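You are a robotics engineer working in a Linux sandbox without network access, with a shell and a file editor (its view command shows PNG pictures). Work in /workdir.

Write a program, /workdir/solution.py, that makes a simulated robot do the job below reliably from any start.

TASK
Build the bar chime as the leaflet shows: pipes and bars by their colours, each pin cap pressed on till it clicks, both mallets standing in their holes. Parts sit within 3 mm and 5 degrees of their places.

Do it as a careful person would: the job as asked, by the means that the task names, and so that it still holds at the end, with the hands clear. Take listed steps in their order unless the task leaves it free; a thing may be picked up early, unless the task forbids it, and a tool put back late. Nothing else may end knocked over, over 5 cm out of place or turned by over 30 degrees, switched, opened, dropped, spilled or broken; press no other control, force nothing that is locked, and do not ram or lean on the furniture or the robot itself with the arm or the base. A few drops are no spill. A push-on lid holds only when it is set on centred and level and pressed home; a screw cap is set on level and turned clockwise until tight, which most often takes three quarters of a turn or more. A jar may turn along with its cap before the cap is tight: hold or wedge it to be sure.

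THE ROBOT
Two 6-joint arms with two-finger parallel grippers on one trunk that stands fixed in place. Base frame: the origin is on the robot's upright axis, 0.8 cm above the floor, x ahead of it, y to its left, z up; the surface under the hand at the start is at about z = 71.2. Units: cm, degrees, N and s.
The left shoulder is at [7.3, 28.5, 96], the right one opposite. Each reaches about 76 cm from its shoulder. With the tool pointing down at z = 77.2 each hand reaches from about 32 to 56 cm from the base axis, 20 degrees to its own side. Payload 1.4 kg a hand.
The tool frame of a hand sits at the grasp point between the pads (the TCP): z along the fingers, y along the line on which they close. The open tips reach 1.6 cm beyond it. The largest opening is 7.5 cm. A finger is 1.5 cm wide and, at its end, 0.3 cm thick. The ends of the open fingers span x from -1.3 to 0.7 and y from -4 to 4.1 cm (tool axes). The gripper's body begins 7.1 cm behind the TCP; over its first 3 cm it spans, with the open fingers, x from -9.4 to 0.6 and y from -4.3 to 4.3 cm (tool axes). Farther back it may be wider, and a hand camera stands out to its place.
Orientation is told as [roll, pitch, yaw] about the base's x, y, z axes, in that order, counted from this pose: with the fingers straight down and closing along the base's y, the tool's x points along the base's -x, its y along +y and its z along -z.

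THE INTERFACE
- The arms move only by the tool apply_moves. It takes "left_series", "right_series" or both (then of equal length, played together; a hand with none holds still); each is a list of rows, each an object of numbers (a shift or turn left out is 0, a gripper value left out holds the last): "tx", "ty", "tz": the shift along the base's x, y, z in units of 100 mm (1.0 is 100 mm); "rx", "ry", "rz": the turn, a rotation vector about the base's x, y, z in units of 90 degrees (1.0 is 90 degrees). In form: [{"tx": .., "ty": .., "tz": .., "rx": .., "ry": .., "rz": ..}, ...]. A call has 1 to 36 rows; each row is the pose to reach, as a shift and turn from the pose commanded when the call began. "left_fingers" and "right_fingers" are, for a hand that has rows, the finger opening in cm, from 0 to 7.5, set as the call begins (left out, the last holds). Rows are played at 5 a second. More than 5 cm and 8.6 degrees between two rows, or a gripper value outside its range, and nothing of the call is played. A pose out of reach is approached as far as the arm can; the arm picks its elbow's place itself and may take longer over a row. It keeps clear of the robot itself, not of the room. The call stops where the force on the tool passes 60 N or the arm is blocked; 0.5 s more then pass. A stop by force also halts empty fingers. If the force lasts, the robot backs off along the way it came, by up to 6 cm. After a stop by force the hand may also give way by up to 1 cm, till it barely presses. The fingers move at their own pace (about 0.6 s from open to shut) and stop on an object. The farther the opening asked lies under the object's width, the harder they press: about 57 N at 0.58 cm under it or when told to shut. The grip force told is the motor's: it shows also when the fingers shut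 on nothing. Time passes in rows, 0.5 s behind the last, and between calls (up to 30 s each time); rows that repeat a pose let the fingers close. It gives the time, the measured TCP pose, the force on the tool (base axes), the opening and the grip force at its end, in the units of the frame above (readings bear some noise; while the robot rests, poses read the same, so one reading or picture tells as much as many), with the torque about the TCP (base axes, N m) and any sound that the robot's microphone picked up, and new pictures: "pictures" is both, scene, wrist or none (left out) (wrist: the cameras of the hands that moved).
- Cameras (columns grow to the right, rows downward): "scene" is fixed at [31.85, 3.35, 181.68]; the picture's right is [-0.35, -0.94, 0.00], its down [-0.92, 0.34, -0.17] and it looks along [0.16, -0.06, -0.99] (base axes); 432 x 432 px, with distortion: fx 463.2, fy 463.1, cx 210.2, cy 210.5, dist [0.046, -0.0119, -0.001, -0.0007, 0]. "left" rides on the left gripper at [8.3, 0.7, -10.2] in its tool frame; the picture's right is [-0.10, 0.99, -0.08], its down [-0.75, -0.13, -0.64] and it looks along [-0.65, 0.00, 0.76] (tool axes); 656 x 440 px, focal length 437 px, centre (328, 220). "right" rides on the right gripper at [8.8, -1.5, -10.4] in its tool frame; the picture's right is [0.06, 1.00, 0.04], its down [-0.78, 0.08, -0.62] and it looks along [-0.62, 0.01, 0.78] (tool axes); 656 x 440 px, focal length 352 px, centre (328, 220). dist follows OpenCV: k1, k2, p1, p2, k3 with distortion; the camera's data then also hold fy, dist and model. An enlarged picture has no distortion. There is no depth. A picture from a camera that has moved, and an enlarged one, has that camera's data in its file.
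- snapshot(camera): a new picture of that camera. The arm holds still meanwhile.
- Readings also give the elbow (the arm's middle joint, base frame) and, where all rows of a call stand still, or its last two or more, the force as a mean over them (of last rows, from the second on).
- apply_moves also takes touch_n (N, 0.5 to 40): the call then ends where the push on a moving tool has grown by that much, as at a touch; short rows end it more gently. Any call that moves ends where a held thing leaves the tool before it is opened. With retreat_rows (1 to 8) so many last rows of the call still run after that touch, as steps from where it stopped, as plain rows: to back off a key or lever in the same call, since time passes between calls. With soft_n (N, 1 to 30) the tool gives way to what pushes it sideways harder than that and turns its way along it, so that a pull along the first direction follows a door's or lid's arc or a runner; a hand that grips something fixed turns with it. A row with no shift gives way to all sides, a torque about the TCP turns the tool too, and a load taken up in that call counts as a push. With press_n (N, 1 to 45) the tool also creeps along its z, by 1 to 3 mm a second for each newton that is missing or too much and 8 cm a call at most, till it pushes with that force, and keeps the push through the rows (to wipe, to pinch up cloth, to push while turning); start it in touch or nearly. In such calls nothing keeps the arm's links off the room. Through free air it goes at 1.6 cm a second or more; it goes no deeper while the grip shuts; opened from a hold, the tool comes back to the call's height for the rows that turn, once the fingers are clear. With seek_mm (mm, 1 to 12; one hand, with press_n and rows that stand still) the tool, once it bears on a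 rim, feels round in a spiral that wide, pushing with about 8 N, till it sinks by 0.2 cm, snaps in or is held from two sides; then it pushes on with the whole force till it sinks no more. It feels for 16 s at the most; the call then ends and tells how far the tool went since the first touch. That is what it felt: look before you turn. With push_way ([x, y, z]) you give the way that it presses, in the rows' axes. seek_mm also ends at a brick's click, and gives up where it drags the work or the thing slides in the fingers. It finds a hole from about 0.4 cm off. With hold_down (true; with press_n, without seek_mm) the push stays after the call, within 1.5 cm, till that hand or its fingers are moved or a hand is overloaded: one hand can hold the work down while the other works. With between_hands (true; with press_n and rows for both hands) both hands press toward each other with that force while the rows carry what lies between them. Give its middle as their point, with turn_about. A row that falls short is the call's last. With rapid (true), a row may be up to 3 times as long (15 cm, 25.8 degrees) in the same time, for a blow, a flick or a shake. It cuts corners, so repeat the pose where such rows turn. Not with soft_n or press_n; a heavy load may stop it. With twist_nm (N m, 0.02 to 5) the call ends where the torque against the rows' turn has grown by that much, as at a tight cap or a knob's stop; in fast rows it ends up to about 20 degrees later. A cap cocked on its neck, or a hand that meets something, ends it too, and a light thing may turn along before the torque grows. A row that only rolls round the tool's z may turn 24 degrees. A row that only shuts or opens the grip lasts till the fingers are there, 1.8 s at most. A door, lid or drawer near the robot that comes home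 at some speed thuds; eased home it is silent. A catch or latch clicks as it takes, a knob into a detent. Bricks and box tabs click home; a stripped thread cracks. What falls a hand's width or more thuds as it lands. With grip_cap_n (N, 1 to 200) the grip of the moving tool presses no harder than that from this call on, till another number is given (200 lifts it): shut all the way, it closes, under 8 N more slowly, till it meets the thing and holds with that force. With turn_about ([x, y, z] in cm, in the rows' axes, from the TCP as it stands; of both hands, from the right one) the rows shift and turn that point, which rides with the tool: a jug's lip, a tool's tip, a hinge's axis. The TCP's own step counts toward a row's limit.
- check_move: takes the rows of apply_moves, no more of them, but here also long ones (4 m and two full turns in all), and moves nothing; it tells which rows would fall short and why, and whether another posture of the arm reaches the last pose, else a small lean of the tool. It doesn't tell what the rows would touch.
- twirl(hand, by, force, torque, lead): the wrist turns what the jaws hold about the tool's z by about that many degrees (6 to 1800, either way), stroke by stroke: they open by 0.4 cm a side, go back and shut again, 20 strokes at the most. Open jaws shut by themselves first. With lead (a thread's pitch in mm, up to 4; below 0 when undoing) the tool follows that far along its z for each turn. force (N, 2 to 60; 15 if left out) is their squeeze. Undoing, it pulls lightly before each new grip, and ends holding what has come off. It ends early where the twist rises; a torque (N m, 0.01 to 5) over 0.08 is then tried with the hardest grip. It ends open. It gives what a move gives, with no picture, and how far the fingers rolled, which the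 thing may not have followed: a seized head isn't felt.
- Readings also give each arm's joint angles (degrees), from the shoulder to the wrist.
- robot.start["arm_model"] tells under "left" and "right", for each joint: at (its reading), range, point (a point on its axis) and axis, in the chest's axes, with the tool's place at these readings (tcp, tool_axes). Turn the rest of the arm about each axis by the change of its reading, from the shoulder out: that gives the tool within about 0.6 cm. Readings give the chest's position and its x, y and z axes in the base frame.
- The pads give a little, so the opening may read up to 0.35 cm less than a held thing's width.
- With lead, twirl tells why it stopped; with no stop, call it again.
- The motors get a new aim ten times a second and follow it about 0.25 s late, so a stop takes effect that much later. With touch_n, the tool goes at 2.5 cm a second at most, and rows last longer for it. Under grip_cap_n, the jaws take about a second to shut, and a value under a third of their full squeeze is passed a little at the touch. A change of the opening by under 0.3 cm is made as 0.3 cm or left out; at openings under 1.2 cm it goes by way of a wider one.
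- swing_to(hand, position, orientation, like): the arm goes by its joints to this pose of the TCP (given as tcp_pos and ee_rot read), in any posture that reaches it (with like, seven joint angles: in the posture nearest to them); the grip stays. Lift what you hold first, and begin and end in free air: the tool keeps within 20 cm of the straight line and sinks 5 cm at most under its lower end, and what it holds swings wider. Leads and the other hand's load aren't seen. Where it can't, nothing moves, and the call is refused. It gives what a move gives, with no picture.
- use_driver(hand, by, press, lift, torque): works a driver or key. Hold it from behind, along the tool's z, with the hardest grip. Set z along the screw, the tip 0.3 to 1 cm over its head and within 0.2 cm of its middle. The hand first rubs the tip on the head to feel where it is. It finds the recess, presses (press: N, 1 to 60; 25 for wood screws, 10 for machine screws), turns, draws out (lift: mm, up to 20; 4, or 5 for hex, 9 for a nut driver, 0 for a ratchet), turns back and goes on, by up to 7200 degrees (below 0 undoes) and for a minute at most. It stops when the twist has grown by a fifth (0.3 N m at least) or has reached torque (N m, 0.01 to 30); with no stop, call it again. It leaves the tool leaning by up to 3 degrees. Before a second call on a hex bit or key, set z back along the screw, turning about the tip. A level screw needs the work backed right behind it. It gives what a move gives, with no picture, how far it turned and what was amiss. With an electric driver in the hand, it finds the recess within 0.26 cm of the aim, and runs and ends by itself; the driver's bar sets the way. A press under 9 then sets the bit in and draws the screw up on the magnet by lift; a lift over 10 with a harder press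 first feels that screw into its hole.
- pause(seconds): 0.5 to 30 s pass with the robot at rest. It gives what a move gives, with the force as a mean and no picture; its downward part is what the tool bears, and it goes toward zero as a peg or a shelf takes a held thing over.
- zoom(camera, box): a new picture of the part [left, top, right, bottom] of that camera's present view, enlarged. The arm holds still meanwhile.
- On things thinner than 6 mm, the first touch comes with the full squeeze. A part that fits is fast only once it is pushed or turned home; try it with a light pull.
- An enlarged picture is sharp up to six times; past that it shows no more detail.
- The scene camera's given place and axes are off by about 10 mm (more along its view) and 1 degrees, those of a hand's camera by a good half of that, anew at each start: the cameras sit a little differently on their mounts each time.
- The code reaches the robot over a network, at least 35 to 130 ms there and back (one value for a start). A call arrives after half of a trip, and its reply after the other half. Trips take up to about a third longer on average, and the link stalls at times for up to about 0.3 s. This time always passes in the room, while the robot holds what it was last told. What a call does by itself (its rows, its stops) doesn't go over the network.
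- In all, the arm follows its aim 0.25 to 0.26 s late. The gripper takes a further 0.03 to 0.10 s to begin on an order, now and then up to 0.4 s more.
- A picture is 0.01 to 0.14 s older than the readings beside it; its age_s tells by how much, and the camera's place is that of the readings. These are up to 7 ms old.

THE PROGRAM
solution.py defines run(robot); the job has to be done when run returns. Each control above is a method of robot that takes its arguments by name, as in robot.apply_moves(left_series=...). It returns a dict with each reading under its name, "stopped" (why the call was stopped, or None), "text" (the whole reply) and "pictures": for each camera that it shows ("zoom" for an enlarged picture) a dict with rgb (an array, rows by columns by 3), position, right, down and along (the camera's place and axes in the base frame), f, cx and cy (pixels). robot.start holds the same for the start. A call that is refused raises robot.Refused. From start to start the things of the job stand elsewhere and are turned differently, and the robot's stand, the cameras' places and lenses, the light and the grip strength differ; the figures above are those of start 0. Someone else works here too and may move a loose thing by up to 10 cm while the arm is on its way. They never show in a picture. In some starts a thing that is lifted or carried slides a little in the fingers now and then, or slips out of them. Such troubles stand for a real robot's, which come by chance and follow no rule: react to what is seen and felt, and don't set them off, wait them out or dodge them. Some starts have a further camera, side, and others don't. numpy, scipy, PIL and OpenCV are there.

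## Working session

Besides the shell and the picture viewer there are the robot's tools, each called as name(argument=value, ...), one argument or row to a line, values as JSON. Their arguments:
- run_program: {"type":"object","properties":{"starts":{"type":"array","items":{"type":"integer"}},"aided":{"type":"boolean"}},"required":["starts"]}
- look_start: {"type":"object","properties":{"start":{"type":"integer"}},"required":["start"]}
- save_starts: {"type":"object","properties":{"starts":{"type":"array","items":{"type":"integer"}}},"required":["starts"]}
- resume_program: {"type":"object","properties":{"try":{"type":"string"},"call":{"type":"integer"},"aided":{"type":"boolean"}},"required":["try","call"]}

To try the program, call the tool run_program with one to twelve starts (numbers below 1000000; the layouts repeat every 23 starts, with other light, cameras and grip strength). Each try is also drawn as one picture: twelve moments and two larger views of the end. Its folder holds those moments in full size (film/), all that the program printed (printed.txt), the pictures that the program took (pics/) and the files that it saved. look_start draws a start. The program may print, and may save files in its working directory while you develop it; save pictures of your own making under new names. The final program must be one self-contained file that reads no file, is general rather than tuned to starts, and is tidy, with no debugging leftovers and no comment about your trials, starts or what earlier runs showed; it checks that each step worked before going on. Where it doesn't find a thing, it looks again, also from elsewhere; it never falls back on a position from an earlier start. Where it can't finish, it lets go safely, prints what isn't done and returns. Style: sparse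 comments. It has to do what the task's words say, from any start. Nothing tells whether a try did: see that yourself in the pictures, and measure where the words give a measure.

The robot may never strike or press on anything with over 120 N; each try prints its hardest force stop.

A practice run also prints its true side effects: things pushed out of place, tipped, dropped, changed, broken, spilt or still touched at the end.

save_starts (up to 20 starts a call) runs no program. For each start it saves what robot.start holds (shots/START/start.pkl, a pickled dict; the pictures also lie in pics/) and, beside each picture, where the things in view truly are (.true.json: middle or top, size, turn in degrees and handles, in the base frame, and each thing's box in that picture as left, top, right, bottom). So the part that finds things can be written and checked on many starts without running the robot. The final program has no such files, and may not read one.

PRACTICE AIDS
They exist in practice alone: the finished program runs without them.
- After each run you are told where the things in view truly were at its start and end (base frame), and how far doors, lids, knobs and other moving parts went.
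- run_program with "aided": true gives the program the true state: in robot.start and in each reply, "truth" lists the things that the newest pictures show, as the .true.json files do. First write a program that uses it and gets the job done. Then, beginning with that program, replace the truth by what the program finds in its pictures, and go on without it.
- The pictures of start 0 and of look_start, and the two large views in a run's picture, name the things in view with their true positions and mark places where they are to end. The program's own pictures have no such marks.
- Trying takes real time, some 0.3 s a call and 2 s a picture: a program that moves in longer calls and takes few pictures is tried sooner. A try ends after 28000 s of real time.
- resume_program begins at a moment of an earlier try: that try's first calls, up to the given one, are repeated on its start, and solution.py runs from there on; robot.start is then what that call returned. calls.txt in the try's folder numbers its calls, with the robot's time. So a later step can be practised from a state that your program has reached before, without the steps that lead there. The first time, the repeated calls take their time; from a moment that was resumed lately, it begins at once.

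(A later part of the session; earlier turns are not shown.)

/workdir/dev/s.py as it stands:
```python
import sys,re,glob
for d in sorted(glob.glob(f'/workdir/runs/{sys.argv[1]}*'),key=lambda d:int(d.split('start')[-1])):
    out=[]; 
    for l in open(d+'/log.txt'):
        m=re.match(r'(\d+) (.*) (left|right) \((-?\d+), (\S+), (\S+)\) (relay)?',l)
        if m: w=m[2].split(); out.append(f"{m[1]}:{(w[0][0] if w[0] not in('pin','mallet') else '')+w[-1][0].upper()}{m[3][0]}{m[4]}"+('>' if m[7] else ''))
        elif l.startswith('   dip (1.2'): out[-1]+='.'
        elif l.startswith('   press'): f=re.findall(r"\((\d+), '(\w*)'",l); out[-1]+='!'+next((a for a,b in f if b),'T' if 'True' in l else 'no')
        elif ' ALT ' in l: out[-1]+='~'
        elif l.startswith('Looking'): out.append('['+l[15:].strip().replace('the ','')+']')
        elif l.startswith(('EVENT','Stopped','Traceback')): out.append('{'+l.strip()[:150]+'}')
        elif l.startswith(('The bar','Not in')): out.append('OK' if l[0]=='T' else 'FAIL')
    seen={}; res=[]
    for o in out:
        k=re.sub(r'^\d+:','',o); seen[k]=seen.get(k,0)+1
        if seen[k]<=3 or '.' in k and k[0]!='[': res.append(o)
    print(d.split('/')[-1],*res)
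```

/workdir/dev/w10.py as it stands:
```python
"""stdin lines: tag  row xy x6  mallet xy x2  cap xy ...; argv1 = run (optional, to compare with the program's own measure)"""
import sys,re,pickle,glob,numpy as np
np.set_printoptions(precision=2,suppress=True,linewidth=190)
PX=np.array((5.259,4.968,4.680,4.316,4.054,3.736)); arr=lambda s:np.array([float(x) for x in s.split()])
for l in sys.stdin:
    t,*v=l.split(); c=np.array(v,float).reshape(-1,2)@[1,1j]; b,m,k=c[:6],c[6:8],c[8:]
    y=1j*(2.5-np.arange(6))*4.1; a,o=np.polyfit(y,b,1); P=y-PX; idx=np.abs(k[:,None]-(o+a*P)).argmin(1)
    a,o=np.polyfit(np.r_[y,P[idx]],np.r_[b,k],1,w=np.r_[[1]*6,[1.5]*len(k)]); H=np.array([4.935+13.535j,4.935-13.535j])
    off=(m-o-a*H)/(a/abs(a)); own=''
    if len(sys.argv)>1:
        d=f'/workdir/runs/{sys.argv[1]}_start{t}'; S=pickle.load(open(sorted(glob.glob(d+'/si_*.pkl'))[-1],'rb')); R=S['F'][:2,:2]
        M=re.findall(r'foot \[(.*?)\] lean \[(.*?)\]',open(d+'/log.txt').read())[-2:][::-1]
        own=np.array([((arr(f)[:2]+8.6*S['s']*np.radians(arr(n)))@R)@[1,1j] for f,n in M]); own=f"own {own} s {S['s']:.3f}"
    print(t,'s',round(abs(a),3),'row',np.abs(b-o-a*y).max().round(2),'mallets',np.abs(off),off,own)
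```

run_program(
  starts=[100,101,117,120],
)

```text
start 100: the program ran to its end; ended at 1480 s after 755 calls; force stops 0; side effects: none; picture: runs/040_start100/film.png
truly, at the start (base frame, cm): red collared pipe middle [49.1, -14.0, 76.3], turned -3.0 degrees; red tone bar middle [39.3, 32.4, 73.9], turned -86.0 degrees; orange collared pipe middle [49.9, -31.1, 75.8], turned 51.0 degrees; orange tone bar middle [38.6, 43.9, 73.9], turned -86.0 degrees; yellow collared pipe middle [43.5, -19.9, 75.4], turned 29.0 degrees; yellow tone bar middle [39.7, 26.7, 73.9], turned -86.0 degrees; green collared pipe middle [46.5, -24.5, 74.9], turned 117.0 degrees; green tone bar middle [38.9, 38.2, 73.9], turned -86.0 degrees; blue collared pipe middle [40.3, -17.1, 74.6], turned 85.0 degrees; blue tone bar middle [36.0, 5.1, 73.9], turned -173.0 degrees; purple collared pipe middle [43.4, -27.6, 74.2], turned -175.0 degrees; purple tone bar middle [40.2, 5.3, 73.9], turned -171.0 degrees; chime mallet middle [55.6, -18.2, 81.4], turned -86.0 degrees; chime mallet middle [56.2, -27.1, 81.4], turned -86.0 degrees; pin cap middle [30.9, -2.2, 71.7], turned -87.0 degrees; pin cap middle [34.6, -7.9, 73.2], turned -176.0 degrees
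truly, at the end (base frame, cm): red collared pipe middle [54.2, 17.3, 78.0], turned 32.0 degrees; red tone bar middle [54.2, 17.3, 82.6], turned -86.0 degrees; orange collared pipe middle [54.5, 13.1, 78.4], turned 86.0 degrees; orange tone bar middle [54.5, 13.0, 82.6], turned -86.0 degrees; yellow collared pipe middle [54.8, 8.8, 78.8], turned 20.0 degrees; yellow tone bar middle [54.8, 8.9, 82.6], turned -86.0 degrees; green collared pipe middle [55.1, 4.5, 79.3], turned 153.0 degrees; green tone bar middle [55.0, 4.5, 82.6], turned -86.0 degrees; blue collared pipe middle [55.3, 0.3, 79.6], turned 105.0 degrees; blue tone bar middle [55.3, 0.3, 82.6], turned 94.0 degrees; purple collared pipe middle [55.6, -4.1, 80.0], turned -124.0 degrees; purple tone bar middle [55.6, -4.1, 82.6], turned 94.0 degrees; chime mallet middle [59.1, 21.2, 86.6], turned -58.0 degrees; chime mallet middle [61.0, -7.1, 86.6], turned -68.0 degrees; pin cap middle [48.8, 17.0, 83.8], turned 68.0 degrees; pin cap middle [49.4, 12.7, 83.8], turned -140.0 degrees
The bar chime is built.
calls 756 real 1642 cpu 139 MB 274

start 101: the program ran to its end; ended at 1395 s after 728 calls; force stops 0; side effects: none; picture: runs/040_start101/film.png
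truly, at the start (base frame, cm): red collared pipe middle [51.3, -17.0, 76.1], turned -140.0 degrees; red tone bar middle [36.9, 38.0, 73.8], turned -82.0 degrees; orange collared pipe middle [52.2, -21.0, 75.7], turned -29.0 degrees; orange tone bar middle [35.4, 48.8, 73.8], turned -82.0 degrees; yellow collared pipe middle [40.7, -14.1, 75.3], turned -78.0 degrees; yellow tone bar middle [37.7, 32.6, 73.8], turned -82.0 degrees; green collared pipe middle [52.3, -11.2, 74.8], turned -104.0 degrees; green tone bar middle [36.2, 43.4, 73.8], turned -82.0 degrees; blue collared pipe middle [41.6, -18.4, 74.6], turned -94.0 degrees; blue tone bar middle [40.0, 12.8, 73.8], turned -172.0 degrees; purple collared pipe middle [37.6, -3.2, 74.2], turned -119.0 degrees; purple tone bar middle [34.4, 12.0, 73.8], turned 8.0 degrees; chime mallet middle [55.9, -8.5, 81.0], turned -82.0 degrees; chime mallet middle [57.1, -17.3, 81.0], turned -82.0 degrees; pin cap middle [27.3, 1.4, 71.8], turned 144.0 degrees; pin cap middle [35.5, -5.8, 73.1], turned -104.0 degrees
truly, at the end (base frame, cm): red collared pipe middle [52.0, 24.7, 77.7], turned -102.0 degrees; red tone bar middle [52.0, 24.8, 82.1], turned -82.0 degrees; orange collared pipe middle [52.6, 20.8, 78.1], turned -35.0 degrees; orange tone bar middle [52.6, 20.7, 82.1], turned -82.0 degrees; yellow collared pipe middle [53.2, 16.8, 78.5], turned -56.0 degrees; yellow tone bar middle [53.3, 16.6, 82.1], turned -82.0 degrees; green collared pipe middle [53.8, 12.7, 79.0], turned -51.0 degrees; green tone bar middle [53.7, 12.6, 82.1], turned -82.0 degrees; blue collared pipe middle [54.4, 8.7, 79.3], turned -88.0 degrees; blue tone bar middle [54.3, 8.6, 82.1], turned 98.0 degrees; purple collared pipe middle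 [54.9, 4.7, 79.6], turned -112.0 degrees; purple tone bar middle [54.9, 4.7, 82.1], turned 98.0 degrees; chime mallet middle [56.4, 28.7, 85.9], turned -51.0 degrees; chime mallet middle [60.3, 2.1, 85.9], turned -37.0 degrees; pin cap middle [47.0, 24.0, 83.2], turned -149.0 degrees; pin cap middle [47.8, 20.1, 83.2], turned -52.0 degrees
The bar chime is built.
calls 729 real 1584 cpu 121 MB 274

start 117: the program ran to its end; ended at 1343 s after 694 calls; force stops 0; side effects: none; picture: runs/040_start117/film.png
truly, at the start (base frame, cm): red collared pipe middle [51.0, -33.5, 77.2], turned -75.0 degrees; red tone bar middle [48.3, 30.1, 74.9], turned -98.0 degrees; orange collared pipe middle [48.4, -17.2, 76.8], turned -75.0 degrees; orange tone bar middle [50.0, 41.0, 74.9], turned -98.0 degrees; yellow collared pipe middle [38.9, -30.7, 76.4], turned -25.0 degrees; yellow tone bar middle [47.5, 24.7, 74.9], turned -98.0 degrees; green collared pipe middle [42.7, -24.7, 76.0], turned -130.0 degrees; green tone bar middle [49.2, 35.5, 74.9], turned -98.0 degrees; blue collared pipe middle [43.3, -10.0, 75.7], turned -106.0 degrees; blue tone bar middle [43.2, 4.6, 74.9], turned 164.0 degrees; purple collared pipe middle [39.6, -19.8, 75.3], turned -47.0 degrees; purple tone bar middle [39.4, 8.0, 74.9], turned 169.0 degrees; chime mallet middle [53.3, -20.3, 82.1], turned -98.0 degrees; chime mallet middle [52.1, -28.7, 82.1], turned -98.0 degrees; pin cap middle [36.4, -5.6, 74.3], turned -174.0 degrees; pin cap middle [28.1, -11.0, 72.9], turned 131.0 degrees
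truly, at the end (base frame, cm): red collared pipe middle [59.2, 13.0, 78.9], turned 55.0 degrees; red tone bar middle [59.1, 13.1, 83.3], turned -98.0 degrees; orange collared pipe middle [58.6, 9.0, 79.3], turned -98.0 degrees; orange tone bar middle [58.5, 9.0, 83.3], turned -99.0 degrees; yellow collared pipe middle [58.0, 5.0, 79.7], turned 30.0 degrees; yellow tone bar middle [57.9, 4.9, 83.3], turned -98.0 degrees; green collared pipe middle [57.4, 1.0, 80.1], turned -92.0 degrees; green tone bar middle [57.3, 0.9, 83.3], turned -99.0 degrees; blue collared pipe middle [56.8, -3.0, 80.4], turned -76.0 degrees; blue tone bar middle [56.8, -3.1, 83.3], turned 82.0 degrees; purple collared pipe middle [56.2, -7.2, 80.8], turned -25.0 degrees; purple tone bar middle [56.1, -7.1, 83.3], turned 82.0 degrees; chime mallet middle [64.5, 15.5, 87.1], turned -53.0 degrees; chime mallet middle [60.6, -11.0, 87.1], turned -85.0 degrees; pin cap middle [54.0, 13.8, 84.4], turned -135.0 degrees; pin cap middle [53.7, 9.7, 84.4], turned 171.0 degrees
The bar chime is built.
calls 695 real 1450 cpu 120 MB 334

start 120: the program ran to its end; ended at 1394 s after 732 calls; force stops 0; side effects: none; picture: runs/040_start120/film.png
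truly, at the start (base frame, cm): red collared pipe middle [54.6, -23.3, 77.5], turned 68.0 degrees; red tone bar middle [36.6, 30.2, 75.0], turned -78.0 degrees; orange collared pipe middle [61.6, -32.2, 77.0], turned -154.0 degrees; orange tone bar middle [34.2, 41.5, 75.0], turned -78.0 degrees; yellow collared pipe middle [52.5, -12.7, 76.6], turned -77.0 degrees; yellow tone bar middle [37.8, 24.5, 75.0], turned -78.0 degrees; green collared pipe middle [48.5, -24.4, 76.1], turned 9.0 degrees; green tone bar middle [35.4, 35.8, 75.0], turned -78.0 degrees; blue collared pipe middle [48.9, -16.4, 75.8], turned 96.0 degrees; blue tone bar middle [34.6, 0.5, 75.0], turned 19.0 degrees; purple collared pipe middle [50.1, -32.4, 75.4], turned -100.0 degrees; purple tone bar middle [39.3, 3.3, 75.0], turned -161.0 degrees; chime mallet middle [60.0, -17.9, 82.7], turned -78.0 degrees; chime mallet middle [61.9, -26.7, 82.7], turned -78.0 degrees; pin cap middle [36.3, -13.4, 74.3], turned 176.0 degrees; pin cap middle [40.7, -16.0, 74.3], turned 170.0 degrees
truly, at the end (base frame, cm): red collared pipe middle [53.5, 17.2, 79.2], turned 95.0 degrees; red tone bar middle [53.5, 17.3, 83.8], turned -78.0 degrees; orange collared pipe middle [54.5, 13.1, 79.6], turned -127.0 degrees; orange tone bar middle [54.4, 13.1, 83.8], turned -78.0 degrees; yellow collared pipe middle [55.3, 8.8, 80.0], turned -64.0 degrees; yellow tone bar middle [55.2, 8.9, 83.8], turned -78.0 degrees; green collared pipe middle [56.2, 4.6, 80.5], turned 49.0 degrees; green tone bar middle [56.3, 4.6, 83.8], turned -78.0 degrees; blue collared pipe middle [57.1, 0.4, 80.8], turned 137.0 degrees; blue tone bar middle [57.1, 0.5, 83.8], turned -78.0 degrees; purple collared pipe middle [58.0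, -3.8, 81.2], turned -42.0 degrees; purple tone bar middle [57.9, -3.8, 83.8], turned 102.0 degrees; chime mallet middle [57.8, 21.7, 87.9], turned -63.0 degrees; chime mallet middle [63.8, -6.0, 87.9], turned -48.0 degrees; pin cap middle [48.2, 16.1, 85.0], turned -142.0 degrees; pin cap middle [49.4, 12.0, 85.0], turned -148.0 degrees
The bar chime is built.
calls 733 real 1600 cpu 124 MB 276
```

```bash
cd /workdir/dev; python w10.py 040 <<'E'
100 54.2 17.3 54.5 13.05 54.8 8.85 55.05 4.5 55.3 0.3 55.6 -4.1 59.1 21.2 61.0 -7.1 48.8 17.0 49.4 12.7
101 52.0 24.75 52.6 20.75 53.25 16.7 53.75 12.65 54.35 8.65 54.9 4.7 56.4 28.7 60.3 2.1 47.0 24.0 47.8 20.1
117 59.15 13.05 58.55 9.0 57.95 4.95 57.35 0.95 56.8 -3.05 56.15 -7.15 64.5 15.5 60.6 -11.0 54.0 13.8 53.7 9.7
120 53.5 17.25 54.45 13.1 55.25 8.85 56.25 4.6 57.1 0.45 57.95 -3.8 57.8 21.7 63.8 -6.0 48.2 16.1 49.4 12.0
E
python s.py 040 | cut -c1-400 | head -40
```

```text
100 s 1.043 row 0.08 mallets [0.17 0.06] [-0.08+0.15j  0.06+0.02j] own [-0.07+0.07j  0.01-0.09j] s 1.043
101 s 0.988 row 0.1 mallets [0.11 0.14] [-0.07+0.09j  0.13-0.06j] own [-0.04+0.01j  0.08-0.09j] s 0.989
117 s 0.993 row 0.05 mallets [0.03 0.09] [0.01-0.03j 0.05+0.07j] own [-0.01-0.06j -0.01-0.j  ] s 0.993
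120 s 1.047 row 0.08 mallets [0.13 0.1 ] [-0.12+0.05j  0.08+0.06j] own [-0.08+0.02j  0.09+0.04j] s 1.049
040_start100 58:rPl39. 80:oPr52. 103:yPl39. 126:gPr39. 149:bPl32. 172:pPr32. 205:rBl18. 227:oBl18. 249:yBl18. 271:gBl25. 293:bBr32. 316:pBr32. 348:Cl18 351:Cr90 [pin cap is not in fingers.] 369:Cl18 372:Cr90.!24 397:Cl10.!24 419:Cl32.!24 440:Cr32.!24 462:Cr25.!24 483:Cr25.!24 514:Ml60. 574:Mr50.............~ OK
040_start101 57:rPl45. 80:oPl52. 102:yPl25. 124:gPr45. 150:bPl32. 173:pPl25. 204:rBl10. 226:oBl10. 248:yBl10. 270:gBl18. 292:bBr39. 315:pBl25. 347:Cl0.!no.!38 378:Cl0.!no.!38 410:Cr45.!no.!50 447:Cl18.!no.!38 479:Cl32.!no.!38 511:Cr32.!24 542:Ml50. 581:Mr50.~~~~ OK
040_start117 60:rPr0> 72:rPl32. 95:oPl45. 117:yPr45. 140:gPr39~. 162:bPr32. 184:pPr25. 220:rBl25. 242:oBl25. 264:yBl32. 286:gBl32. 308:bBr32. 331:pBr25. 367:Cl18.!no.!38 398:Cl18.!no.!38 430:Cl32.!no.!38 462:Cr32.!no.!38 495:Cr25.!no.!38 527:Cr-12.!no.!38 572:Ml60... 643:Mr50. OK
040_start120 57:rPr52. 79:oPr52. 101:yPr45. 123:gPr39. 145:bPr39. 167:pPr32. 200:rBl10. 222:oBl25. 244:yBl25. 266:gBl39. 288:bBr32. 311:pBr32. 344:Cl18.!no.!38 375:Cl25.!no.!38 406:Cr32.!24 428:Cr32.!24 449:Cr25.!no.!38 480:Cr25.!no.!38 522:Ml80.~~~~~ 671:Mr50.. OK
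```

View /workdir/runs/040_start120/film.png

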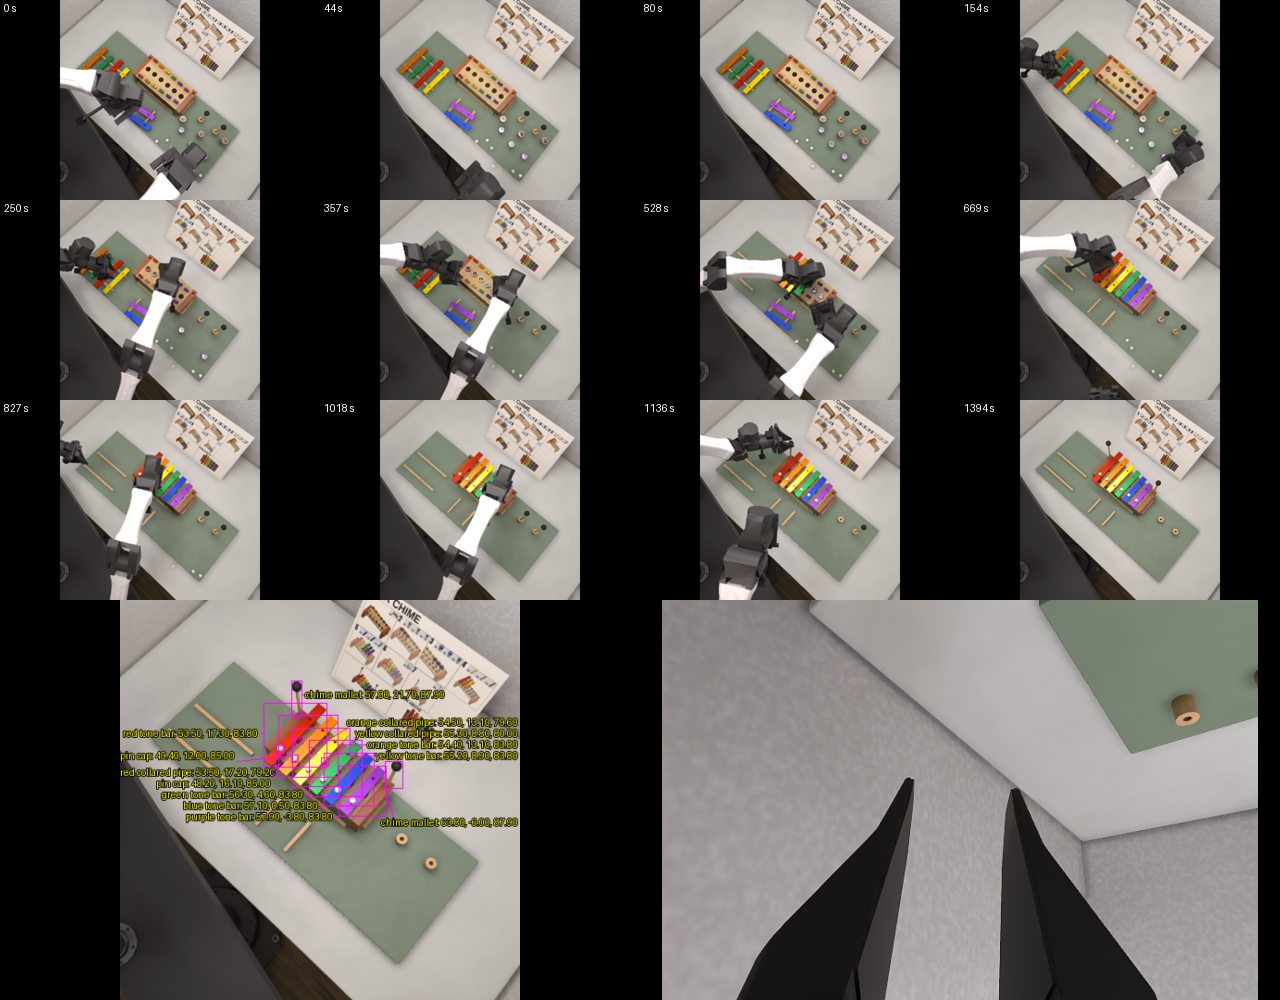

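```bash
cd /workdir/dev; cat k1.py; cat s.py; awk '/^574/,0' ../runs/040_start100/log.txt | head -5; grep -n "574" ../runs/040_start100/log.txt | head; tail -n 75 ../runs/040_start100/log.txt | cut -c1-170
```

```text
from dv import *
d=sys.argv[1]; a,b=int(sys.argv[2]),int(sys.argv[3]); last=None; arr=lambda s:np.array([float(x) for x in s.split()])
for l in open(f'/workdir/runs/{d}/log.txt'):
    m=re.match(r'(\d+) ',l)
    if m and a<=int(m[1])<b: print(l.strip())
    if l.startswith('   dip'): last=l
    m=re.match(r'   sight (\d+).*?\[(.*?)\] foot \[(.*?)\] lean \[(.*?)\].*lag \[(.*?)\]',l)
    if m and a<=int(m[1])<b and last:
        if '(2.6' in last: print(m[1],'hover',arr(m[3]),'lag',arr(m[5])[:2],end=' ')
        else: print('-> foot',arr(m[3]),'lag',arr(m[5]),'cmd',(arr(m[3])-arr(m[5]))[:2],'lean',m[4])
        last=None
import sys,re,glob
for d in sorted(glob.glob(f'/workdir/runs/{sys.argv[1]}*'),key=lambda d:int(d.split('start')[-1])):
    out=[]; 
    for l in open(d+'/log.txt'):
        m=re.match(r'(\d+) (.*) (left|right) \((-?\d+), (\S+), (\S+)\) (relay)?',l)
        if m: w=m[2].split(); out.append(f"{m[1]}:{(w[0][0] if w[0] not in('pin','mallet') else '')+w[-1][0].upper()}{m[3][0]}{m[4]}"+('>' if m[7] else ''))
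        elif l.startswith('   dip (1.2'): out[-1]+='.'
        elif l.startswith('   press'): f=re.findall(r"\((\d+), '(\w*)'",l); out[-1]+='!'+next((a for a,b in f if b),'T' if 'True' in l else 'no')
        elif ' ALT ' in l: out[-1]+='~'
        elif l.startswith('Looking'): out.append('['+l[15:].strip().replace('the ','')+']')
        elif l.startswith(('EVENT','Stopped','Traceback')): out.append('{'+l.strip()[:150]+'}')
        elif l.startswith(('The bar','Not in')): out.append('OK' if l[0]=='T' else 'FAIL')
    seen={}; res=[]
    for o in out:
        k=re.sub(r'^\d+:','',o); seen[k]=seen.get(k,0)+1
        if seen[k]<=3 or '.' in k and k[0]!='[': res.append(o)
    print(d.split('/')[-1],*res)
574 mallet right (50, 0, 0.5)  1177.3
   dip (2.4, -0.15) [-0.03 -0.   -0.07] [0.04 0.   0.34]
   moved [-0.04 -0.31 -0.27] width -0.12 hold [ 0.17  0.    0.1   0.    0.31 -0.  ]
   dip (2.6, 1.5) [-0.12  0.01  0.02] [-0.16  0.03 -0.09]
   sight 588  [0.93, 0.99, 0.82, 0.0, 0.8, 0.72] foot [-0.02  0.47  1.71] lean [-0. -1.] dhold [-0.1 -0.   0.  -0.3 -0.5  0.5] lag [-0.16  0.03 -0.1 ]
172:   sight 574  [1.0, 0.98, 0.8, 0.63, 0.86, 0.84] foot [-0.04  0.06 -2.94] lean [-0.1 -0. ] dhold  lag [ 0.11 -0.1   0.14]
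173:574 mallet right (50, 0, 0.5)  1177.3
514 mallet left (60, 0, 0.5)  1065.3
   dip (2.4, -0.15) [-0.01  0.01 -0.02] [-0.1  -0.11  0.39]
   moved [ 0.22 -0.02 -0.01] width -0.19 hold [0.01 0.   0.03 0.   0.09 0.  ]
   dip (2.6, 1.5) [-0.12  0.03 -0.21] [-0.07 -0.1   0.17]
   sight 529  [1.0, 0.99, 0.0, 0.0, 0.79, 0.68] foot [-0.   -0.06  1.88] lean [ 0.3 -0.2] dhold [-0.1 -0.   0.  -0.3  0.3  0.4] lag [-0.07 -0.1   0.17]
   dip (1.2, np.float64(-0.95)) [-0.09  0.06 -0.24] [0.05 0.   0.35]
   sight 534  [0.97, 0.99, 0.0, 0.0, 0.75, 0.69] foot [ 0.16  0.16 -0.65] lean [-0.7 -0.2] dhold [ 0.  0. -0. -0.  0.  0.] lag [0.25 0.   0.35]
   sight 538  [0.98, 0.99, 0.0, 0.0, 0.74, 0.7] foot [ 0.14  0.15 -2.68] lean [-0.4 -0.2] dhold [ 0. -0.  0. -0.  0.  0.] lag [ 0.23 -0.02  0.36]
   sight 547  [1.0, 0.97, 0.0, 0.33, 0.78, 0.66] foot [-0.05  0.04 -3.04] lean [ 3.  -1.5] dhold  lag [0.13 0.06 0.26]
   sight 557  [1.0, 0.95, 0.0, 0.58, 0.79, 0.69] foot [-0.07  0.13 -3.29] lean [ 3.6 -2.5] dhold  lag [ 0.48 -0.17  0.41]
   sight 567  [0.99, 1.0, 0.0, 0.58, 0.79, 0.66] foot [-0.01  0.1  -3.4 ] lean [0.5 0.1] dhold  lag [ 0.38 -0.2   0.46]
   sight 574  [1.0, 0.98, 0.8, 0.63, 0.86, 0.84] foot [-0.04  0.06 -2.94] lean [-0.1 -0. ] dhold  lag [ 0.11 -0.1   0.14]
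574 mallet right (50, 0, 0.5)  1177.3
   dip (2.4, -0.15) [-0.03 -0.   -0.07] [0.04 0.   0.34]
   moved [-0.04 -0.31 -0.27] width -0.12 hold [ 0.17  0.    0.1   0.    0.31 -0.  ]
   dip (2.6, 1.5) [-0.12  0.01  0.02] [-0.16  0.03 -0.09]
   sight 588  [0.93, 0.99, 0.82, 0.0, 0.8, 0.72] foot [-0.02  0.47  1.71] lean [-0. -1.] dhold [-0.1 -0.   0.  -0.3 -0.5  0.5] lag [-0.16  0.03 -0.1 ]
   dip (1.2, np.float64(-0.95)) [-0.08 -0.02 -0.05] [ 0.    0.02 -0.04]
   sight 593  [0.89, 0.97, 0.68, 0.58, 0.83, 0.68] foot [ 0.58 -0.4  -1.05] lean [-1.4  0.9] dhold [-0.   0.   0.   0.3 -1.4 -0. ] lag [ 0.04  0.02 -0.04]
   dip (2.6, 1.5) [-0.07 -0.06  0.07] [-0.12 -0.06 -0.12]
   sight 598  [0.89, 0.99, 0.76, 0.0, 0.83, 0.71] foot [-0.2  -0.11  1.35] lean [0.5 0.2] dhold [ 0.  -0.  -0.  -0.1  1.6  0.2] lag [-0.11 -0.06 -0.13]
   dip (1.2, np.float64(-0.95)) [-0.04  0.03 -0.36] [-0.01  0.02  0.01]
   sight 603  [0.89, 0.99, 0.71, 0.58, 0.85, 0.68] foot [ 0.61 -0.41 -0.98] lean [-1.8  0.9] dhold [-0.   0.   0.   0.2 -1.5 -0.1] lag [ 0.05 -0.01  0.01]
   dip (2.6, 1.5) [-0.14 -0.03 -0.04] [-0.09  0.02  0.08]
   sight 608  [0.89, 0.99, 0.84, 0.0, 0.8, 0.69] foot [-0.1  -0.11  1.66] lean [-0.1  0.1] dhold [ 0.  -0.  -0.1 -0.1  1.3  0.2] lag [-0.09  0.02  0.08]
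   dip (1.2, np.float64(-0.95)) [-0.08  0.05 -0.4 ] [ 0.    0.03 -0.13]
   sight 613  [0.89, 0.99, 0.68, 0.58, 0.82, 0.66] foot [ 0.57 -0.29 -1.21] lean [-1.   0.7] dhold [-0.1  0.   0.1  0.3 -1.2 -0. ] lag [-0.05  0.06 -0.14]
   dip (2.6, 1.5) [-0.13 -0.03 -0.08] [-0.17 -0.09 -0.18]
   sight 618  [0.9, 0.99, 0.78, 0.0, 0.81, 0.7] foot [-0.1  -0.18  1.32] lean [0.4 0.3] dhold [ 0.1 -0.  -0.1 -0.   1.3  0.1] lag [-0.16 -0.09 -0.19]
   dip (1.2, np.float64(-0.95)) [-0.06  0.04 -0.36] [0.13 0.17 0.89]
   sight 623  [0.9, 0.98, 0.75, 0.0, 0.81, 0.7] foot [ 0.28  0.31 -0.02] lean [-0.6 -0.6] dhold [-0.  -0.   0.   0.1  0.3  0.1] lag [0.35 0.37 0.91]
   dip (2.6, 1.5) [-0.15 -0.01 -0.25] [-0.2  -0.   -0.29]
   sight 628  [0.92, 0.98, 0.75, 0.0, 0.79, 0.71] foot [-0.3  -0.14  1.2 ] lean [0.5 0.4] dhold [ 0.   0.  -0.   0.1 -0.1  0. ] lag [-0.19  0.   -0.3 ]
   dip (1.2, np.float64(-0.95)) [-0.12  0.01 -0.17] [0.14 0.14 0.81]
   sight 633  [0.93, 0.99, 0.75, 0.0, 0.82, 0.71] foot [ 0.17  0.37 -0.03] lean [-0.5 -0.5] dhold [-0.  -0.   0.   0.   0.4  0.1] lag [0.38 0.3  0.83]
   dip (2.6, 1.5) [-0.2  -0.04 -0.29] [-0.22 -0.03 -0.29]
   sight 638  [0.93, 0.98, 0.75, 0.0, 0.79, 0.71] foot [-0.43 -0.03  1.31] lean [0.6 0.2] dhold [ 0.  -0.  -0.   0.1 -0.1 -0. ] lag [-0.22 -0.03 -0.3 ]
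   dip (1.2, np.float64(-0.95)) [-0.07  0.01  0.09] [-0.03  0.05  0.06]
   sight 643  [0.9, 0.98, 0.74, 0.58, 0.84, 0.7] foot [ 0.63 -0.39 -0.83] lean [-1.2  0.7] dhold [-0.1  0.   0.1  0.3 -1.5  0. ] lag [-0.1   0.05  0.05]
   dip (2.6, 1.5) [-0.03 -0.07 -0.03] [-0.14 -0.07 -0.15]
   sight 648  [0.92, 0.99, 0.81, 0.0, 0.81, 0.7] foot [ 0.13 -0.29  1.44] lean [-0.   0.3] dhold [ 0.1 -0.  -0.1 -0.1  1.3  0.1] lag [-0.14 -0.07 -0.16]
   dip (1.2, np.float64(-0.95)) [-0.03  0.03 -0.  ] [-0.01  0.09  0.2 ]
   sight 653  [0.88, 0.99, 0.7, 0.46, 0.83, 0.68] foot [ 0.53 -0.24 -0.68] lean [-1.3  0.7] dhold [-0.   0.   0.1  0.3 -1.3  0.1] lag [0.04 0.08 0.2 ]
   dip (2.6, 1.5) [-0.1  -0.01  0.05] [-0.1  -0.11  0.01]
   sight 658  [0.94, 0.99, 0.8, 0.0, 0.81, 0.71] foot [-0.12 -0.1   1.61] lean [ 0.5 -0.1] dhold [ 0.  -0.  -0.1 -0.1  1.4  0.2] lag [-0.09 -0.11  0.01]
   dip (1.2, np.float64(-0.95)) [-0.07  0.05 -0.32] [0.2  0.18 0.77]
   sight 663  [0.94, 0.98, 0.76, 0.0, 0.81, 0.71] foot [ 0.16  0.35 -0.02] lean [-0.8 -0.2] dhold [-0.  -0.   0.   0.2  0.3 -0.1] lag [0.49 0.34 0.79]
   dip (2.6, 1.5) [-0.16 -0.07 -0.41] [-0.12 -0.1  -0.29]
   sight 668  [0.94, 0.95, 0.75, 0.0, 0.79, 0.69] foot [-0.53 -0.06  1.17] lean [0.5 0.5] dhold [ 0.   0.  -0.   0.   0.   0.1] lag [-0.12 -0.1  -0.3 ]
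   dip (1.2, np.float64(-0.95)) [-0.07  0.01  0.06] [0.1  0.05 0.65]
   sight 673  [0.93, 0.96, 0.76, 0.0, 0.81, 0.72] foot [ 0.57 -0.11 -0.02] lean [-0.5 -0.2] dhold [ 0.   0.  -0.   0.   0.1  0.1] lag [0.26 0.11 0.66]
   dip (2.6, 1.5) [-0.16 -0.08 -0.23] [-0.2  -0.06 -0.4 ]
   sight 678  [0.94, 0.99, 0.81, 0.0, 0.82, 0.71] foot [ 0.16 -0.34  1.4 ] lean [0.2 0.3] dhold [-0.   0.   0.   0.1 -0.2  0. ] lag [-0.19 -0.06 -0.41]
   dip (1.2, np.float64(-0.95)) [-0.08  0.05 -0.43] [0.13 0.16 0.84]
   sight 683  [0.93, 0.98, 0.82, 0.0, 0.81, 0.71] foot [ 0.15  0.32 -0.01] lean [-0.5 -0.3] dhold [-0.  -0.   0.   0.1  0.4 -0. ] lag [0.4  0.32 0.86]
   dip (2.6, 1.5) [-0.07 -0.02 -0.19] [-0.15 -0.1  -0.26]
   sight 688  [0.94, 0.98, 0.76, 0.0, 0.83, 0.71] foot [-0.36 -0.08  1.36] lean [0.5 0.3] dhold [-0.   0.   0.   0.  -0.1  0.1] lag [-0.14 -0.1  -0.27]
   dip (1.2, np.float64(-0.95)) [-0.03 -0.09 -0.41] [-0.02  0.02  0.04]
   sight 693  [0.93, 0.98, 0.73, 0.5, 0.83, 0.66] foot [ 0.6  -0.37 -0.87] lean [-1.1  0.6] dhold [-0.  -0.   0.   0.1 -1.1  0. ] lag [-0.02  0.04  0.04]
   dip (2.6, 1.5) [-0.07  0.08  0.01] [-0.11  0.1   0.01]
   sight 698  [0.94, 0.99, 0.86, 0.0, 0.8, 0.72] foot [-0.01  0.02  1.64] lean [ 0.2 -0.2] dhold [ 0.   0.  -0.   0.1  1.1  0. ] lag [-0.12  0.09  0.01]
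   dip (1.2, np.float64(-0.95)) [-0.04 -0.01 -0.28] [0.16 0.09 0.79]
   sight 703  [0.96, 0.99, 0.73, 0.0, 0.81, 0.71] foot [-0.    0.27 -0.  ] lean [-0.8 -0.2] dhold [-0.  -0.   0.   0.1  0.3 -0. ] lag [0.44 0.24 0.82]
   sight 707  [0.94, 0.99, 0.77, 0.0, 0.82, 0.7] foot [ 0.03  0.26 -0.02] lean [-2.  -0.9] dhold [ 0.   0.  -0.   0.1  0.1  0. ] lag [1.42 0.52 1.24]
   dip (2.6, 1.5) [-0.16 -0.01 -0.1 ] [-0.09  0.01  0.  ]
   sight 712  [0.94, 0.99, 0.8, 0.0, 0.8, 0.7] foot [-0.56  0.02  1.59] lean [0.3 0.4] dhold [ 0.  -0.   0.   0.  -0.3  0. ] lag [-0.09  0.01 -0.01]
   dip (1.2, np.float64(-0.95)) [-0.04  0.02 -0.06] [0.01 0.12 0.17]
   sight 717  [0.93, 0.97, 0.64, 0.83, 0.83, 0.69] foot [-0.03  0.02 -0.73] lean [0.1 0.1] dhold [ 0.  -0.  -0.  -0.1  0.3 -0.1] lag [0.05 0.15 0.18]
   sight 721  [0.93, 0.95, 0.55, 0.61, 0.84, 0.69] foot [-0.05  0.01 -2.49] lean [ 0.1 -0.1] dhold [-0.   0.   0.  -0.   0.1  0.1] lag [0.07 0.08 0.37]
   sight 730 ALT [0.94, 1.0, 0.44, 0.71, 0.82, 0.7] foot [-0.21 -0.01 -3.01] lean [0.5 1. ] dhold  lag [0.34 0.19 0.52]
   sight 740  [0.92, 0.95, 0.2, 0.58, 0.8, 0.71] foot [-0.02 -0.08 -3.04] lean [0.7 0.1] dhold  lag [0.29 0.14 0.47]
   sight 747  [0.98, 0.99, 1.0, 0.77, 0.76, 0.44] foot [-0.01 -0.09 -2.95] lean [0.2 0. ] dhold  lag [0.17 0.1  0.35]
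   sight 753  [1.0, 0.97, 0.8, 0.59, 0.85, 0.85] foot [-0.06  0.06 -2.94] lean [-0.1 -0. ] dhold  lag [-0.03 -0.05 -0.61]
The bar chime is built.
calls 756 real 1642 cpu 139 MB 274
```

```bash
cd /workdir/dev; sed -n 80,140p dv.py; cat hook.py; cat mont.py; ls ../runs/040_start100 | tr '\n' ' ' | cut -c1-1500
```

```text
def mosaic(d,n):
    J,S=load(d,f'st_{n}'); k=n
    while not(rec(d)[k][0]=='snapshot' and rec(d)[k][1]['camera']=='scene'): k-=1
    e=k+1
    while e<=n and rec(d)[e][0]=='zoom' and rec(d)[e][1]['camera']=='scene': e+=1
    v=pic(d,k); v.sharpen([pic(d,j) for j in range(k+1,e)]); v.T=J.scene
    return J,v
def flat(v,B,Es=(),cell=.09,xr=(-37,11),yr=(-52,46),z=None):
    xs,ys=np.meshgrid(np.arange(xr[1],xr[0],-cell),np.arange(yr[1],yr[0],-cell),indexing='ij'); z=B.mat_z+1 if z is None else z
    im=np.clip(v.sample(v.project(carry(B.T,np.stack([xs,ys,0*xs+z-B.deck_z],-1)))),0,255).astype(np.uint8)
    for E in Es:
        if not len(E.points): continue
        P=carry(inv(B.T),v.on_level(E.pixels(),z))
        for p in P: cv2.circle(im,(int((yr[1]-p[1])/cell*16),int((xr[1]-p[0])/cell*16)),6,(255,0,255),-1,cv2.LINE_AA,4)
    return im
def mosaics(pat='*'):
    for f in sorted(glob.glob(f'/workdir/dev/ms/{pat}.pkl')):
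        D,F,s,done=pickle.load(open(f,'rb')); v=View.__new__(View); v.__dict__=D; v.gain=1.; v.rgb=v.rgb.astype(np.float32); B=Bench(F,s); B.unseen=[]
        for k,T in done.items(): B.parts[k].T=T; B.parts[k].done=True
        yield f.split('/')[-1][:-4],v,B
def los(sel=lambda tag,k:True):
    for tag,D,S,H in pickle.load(open('/workdir/dev/los.pkl','rb')):
        if not sel(tag,S['part']): continue
        v=View.__new__(View); v.__dict__=D; v.gain=1.; v.rgb=v.rgb.astype(np.float32); B=Bench(S['F'],S['s']); B.unseen=[]
        for p,x in zip(B.parts,S['parts']): p.T,p.done,p.seat=x
        yield tag,v,B,B.parts[S['part']],[Body(hand_solids(w),T) for T,w in H]


# ---- dev hooks
import pickle as _pk, time as _time, traceback as _tb
np.set_printoptions(precision=2,suppress=True,linewidth=200)
_print=print; LIMIT=1150
def print(*a,**k):
    with open('log.txt','a') as f: _print(*a,file=f,**k)
    if str(a[0]).startswith(('Not in','The bar','Stopped','calls','Traceback')): _print(*a)
_refine=refine; _ES=[]
def refine(u,*a):
    r=_refine(u,*a); _ES.append((u[0].T,r,[x.T for x in u],u)); del _ES[:-4]; return r
class Rec:
    """Records replies (without pixels) for offline replay."""
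    def __init__(s,robot): s.first=0; s.r=robot; s.start=robot.start; s.Refused=robot.Refused; s.log=[]; s.keep('start',{},robot.start); s.t0=_time.time()
    def keep(s,name,kw,r):
        s.log.append((name,{k:v for k,v in kw.items() if 'series' not in k},{**r,'pictures':{c:{k:v for k,v in p.items() if k!='rgb'} for c,p in r.get('pictures',{}).items()}}))
    def __getattr__(s,name):
        def f(**kw):
            if len(s.log)>LIMIT: raise RuntimeError('dev call limit')
            r=getattr(s.r,name)(**kw); s.keep(name,kw,r)
            if 'leant' in r.get('text','') or r.get('stopped') or r.get('heard') not in (None,'snap'): print('EVENT',now(),extra(r))
            return r
        return f
    def save(s): _pk.dump(s.log,open('rec.pkl','wb'))
_run=run
def run(robot):
    global REC
    REC=Rec(robot)
    if 'arm_model' in robot.start: _pk.dump(dict(robot.start),open('start.pkl','wb'))
    try: main(REC)
    except Exception: print(_tb.format_exc())
    REC.save(); print('calls',len(REC.log),'real',round(_time.time()-REC.t0),'cpu',round(_time.process_time()),'MB',__import__('resource').getrusage(0).ru_maxrss//1000)

def state(J):
    return dict(call=len(REC.log)-1+getattr(REC,'first',0),F=J.bench.T,s=J.bench.s,scene=J.scene,tints=getattr(J,'tints',None),
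        parts=[(p.T,p.done,p.seat) for p in J.bench.parts],
        arms=[(a.zero,a.mount,a.aim,a.hold,a.load and J.bench.parts.index(a.load)) for a in J.arms])
def keep(J,name,**more):
    S=state(J); S.update(more); _pk.dump(S,open(f'st_{name}.pkl','wb')); print('kept',name,'call',S['call'])
def restore(robot,d,name):
    S=_pk.load(open(f'{d}/st_{name}.pkl','rb')); now=robot.start; robot.first=S['call']
    robot.start=_pk.load(open(sorted(__import__('glob').glob(f"/workdir/runs/*_start{d.split('start')[-1]}/start.pkl")or[f"/workdir/shots/{d.split('start')[-1]}/start.pkl"])[0],'rb'))
    J=Job(robot); J.set_bench(S['F'],S['s']); J.scene=S['scene']; J.bench.unseen=[]
    if S.get('tints'): J.tints=S['tints']
    for p,v in zip(J.bench.parts,S['parts']):
        p.T,p.done,p.seat=v
        if p.seat is not None: p.seat=next((s for s in J.bench.pins+J.bench.holes if np.allclose(s,p.seat)),p.seat)
    if 'left_tcp_pos' not in now: now=robot.pause(seconds=0.5)
    for a,v in zip(J.arms,S['arms']):
        a.zero,a.mount,a.aim,a.hold,k=v; a.load=None if k is None else J.bench.parts[k]; a.note(now)
    return J,S
def extra(r): return [l for l in r['text'].split('\n') if not l.startswith(('left_','right_','chest','time_s')) and 'joints allow' not in l]
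def overlay(name,Es):
    views=list(dict.fromkeys(E.view for E in Es)); ims=[]
    for v in views:
        im=np.clip(v.rgb,0,255).astype(np.uint8).copy()
        for E in Es:
            if E.view is v:
                ok=(E.weight>.25)&(np.abs(E.errors())<1.5)
                for p,o in zip(E.pixels(),ok): cv2.circle(im,tuple(int(x) for x in np.round(p*16)),9,(0,255,255) if o else (255,0,255),-1,cv2.LINE_AA,4)
        ims.append(cv2.resize(im,(int(im.shape[1]*440/im.shape[0]),440)))
    cv2.imwrite(name+'.jpg',np.hstack(ims)[...,::-1])

def now(): return len(REC.log)-1+REC.first
def wrap(cls,name):
    def deco(f):
        old=getattr(cls,name); setattr(cls,name,lambda *a,**k:f(old,*a,**k))
    return deco
@wrap(Job,'sight')
def _(old,J,arm,part,spread):
    point=J.bench.mouth(part)
    h=arm.hold; r=old(J,arm,part,spread); k=[i for i,e in enumerate(_ES) if e[0] is part.T][0]; _,J.Es,Ts,U=_ES[k]; [x.put(T) for x,T in zip(U,Ts)]; alt='ALT' if k and _ES[k-1][3][0].things[0] is part else ''; overlay(f'o{now():03d}',J.Es); f=(0,0,-part.length)
    print('   sight',now(),alt,[round(E.support(),2) for E in J.Es],'foot',carry(part.T,f)-point,'lean',np.degrees(part.T[:2,2]).round(1),'dhold',offset(arm.hold,h).round(1) if arm.load else '','lag',carry(arm.T@arm.hold,f)-carry(arm.true(arm.aim)@arm.hold,f))
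    return r
@wrap(Job,'pick')
def _(old,J,move,part):
    k=int(np.abs(part.grips-move.grip).sum((1,2)).argmin()); T0=part.T
    print(now(),part.name,move.arm.side,list(itertools.product(part.tilts,part.shifts,part.bites))[k],'relay' if move.target is not None else '',move.arm.reply['time_s'])
    _pk.dump(state(J),open(f'st_{now()}.pkl','wb')); r=old(J,move,part)
    if move.arm.load: print('   moved',(part.T-T0)[:3,3],'width',round(move.arm.width-part.width,2),'hold',offset(move.arm.hold,inv(move.grip)))
    return r
@wrap(Arm,'dip')
def _(old,a,*k):
    r=old(a,*k); print('   dip',k[1:3],*r); return r
@wrap(Job,'survey')
def _(old,J):
    old(J); B=J.bench
    print('SURVEY',now(),'; '.join(p.name[:3]+p.name.split()[-1][0]+(' ?' if p.T is None else ' %.0f,%.0f,%.1f'%tuple(carry(inv(B.T),p.T[:3,3]))+('' if p.T[2,2]>.995 else '^%.0f'%np.degrees(np.arccos(p.T[2,2])))) for p in B.parts if not p.done))
    keep(J,str(now()))
@wrap(Job,'locate')
def _(old,J,arm,part):
    _pk.dump(dict(state(J),arm=J.arms.index(arm),part=J.bench.parts.index(part),reads=[(a.read,a.width) for a in J.arms],k=len(REC.log)),open(f'lo_{now()}.pkl','wb'))
    return old(J,arm,part)
@wrap(Job,'sight')
def _(old,J,arm,part,spread):
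    point=J.bench.mouth(part)
    _pk.dump(dict(state(J),arm=J.arms.index(arm),part=J.bench.parts.index(part),reads=[(a.read,a.width) for a in J.arms],k=len(REC.log),args=(point,spread),watching=J.watching),open(f'si_{now()}.pkl','wb'))
    return old(J,arm,part,spread)
@wrap(Arm,'press')
def _(old,a,T,p,F):
    k=len(REC.log)
    try: return old(a,T,p,F)
    finally: print('   press',a.side[0],round(np.degrees(np.arccos(-T[2,2]))),[(f,l[2].get('heard') or '',l[2]['stopped'] or '') for f,l in zip(F*3,REC.log[k:])],a.clicked)
@wrap(Job,'advance')
def _(old,J):
    REC.save(); return old(J)
import sys,pickle,numpy as np,cv2
from PIL import Image
def mont(ims,cols=3,out='/workdir/m.png',sc=1.0,labels=None):
    ims=[np.ascontiguousarray(i) for i in ims]
    if sc!=1: ims=[cv2.resize(i,None,fx=sc,fy=sc,interpolation=cv2.INTER_AREA if sc<1 else cv2.INTER_CUBIC) for i in ims]
    h=max(i.shape[0] for i in ims); w=max(i.shape[1] for i in ims)
    rows=(len(ims)+cols-1)//cols
    W=np.zeros((rows*h,cols*w,3),np.uint8)
    for k,i in enumerate(ims):
        if i.ndim==2: i=np.dstack([i]*3)
        i=i.copy()
        if labels: cv2.putText(i,str(labels[k]),(3,14),0,0.5,(255,255,0),1)
        W[k//cols*h:k//cols*h+i.shape[0],k%cols*w:k%cols*w+i.shape[1]]=i
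    Image.fromarray(W).save(out)
if __name__=='__main__':
    L=pickle.load(open(sys.argv[1],'rb'))
    idx=eval(sys.argv[2]) if len(sys.argv)>2 else range(len(L))
    mont([L[i]['pic']['rgb'] for i in idx],int(sys.argv[3]) if len(sys.argv)>3 else 3,sc=float(sys.argv[4]) if len(sys.argv)>4 else 1,labels=[f"{i} {L[i]['tag']}" for i in idx])
calls.txt film film.png lo_106.pkl lo_128.pkl lo_152.pkl lo_174.pkl lo_207.pkl lo_229.pkl lo_251.pkl lo_273.pkl lo_296.pkl lo_318.pkl lo_350.pkl lo_354.pkl lo_371.pkl lo_375.pkl lo_400.pkl lo_421.pkl lo_442.pkl lo_464.pkl lo_485.pkl lo_517.pkl lo_576.pkl lo_60.pkl lo_82.pkl log.txt o071.jpg o075.jpg o080.jpg o094.jpg o098.jpg o103.jpg o117.jpg o121.jpg o126.jpg o140.jpg o144.jpg o149.jpg o163.jpg o167.jpg o172.jpg o186.jpg o190.jpg o195.jpg o218.jpg o222.jpg o227.jpg o240.jpg o244.jpg o249.jpg o262.jpg o266.jpg o271.jpg o284.jpg o288.jpg o293.jpg o307.jpg o311.jpg o316.jpg o329.jpg o333.jpg o338.jpg o386.jpg o390.jpg o393.jpg o411.jpg o415.jpg o432.jpg o436.jpg o454.jpg o458.jpg o475.jpg o479.jpg o496.jpg o500.jpg o529.jpg o534.jpg o538.jpg o547.jpg o557.jpg o567.jpg o574.jpg o588.jpg o593.jpg o598.jpg o603.jpg o608.jpg o613.jpg o618.jpg o623.jpg o628.jpg o633.jpg o638.jpg o643.jpg o648.jpg o653.jpg o658.jpg o663.jpg o668.jpg o673.jpg o678.jpg o683.jpg o688.jpg o693.jpg o698.jpg o703.jpg o707.jpg o712.jpg o717.jpg o721.jpg o730.jpg o740.jpg o747.jpg o753.jpg pics printed.txt rec.pkl si_101.pkl si_115.pkl si_119.pkl si_124.pkl si_138.pkl si_142.pkl si_147.pkl si_161.pkl si_165.pkl si_170.pkl si_184.pkl si_188.pkl si_193.pkl si_216.pkl si_220.pkl si_225.pkl si_238.pkl si_242.pkl si_247.pkl si_260.pkl si_264.pkl si_269.pkl si_282.pkl si_286.pkl si_291.pkl si_305.pkl si_309.pkl si_314.pkl si_327.pkl si_331.pkl si_336.pkl si_384.pkl si_388.pkl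 si_391.pkl si_409.pkl si_413.pkl si_4
```

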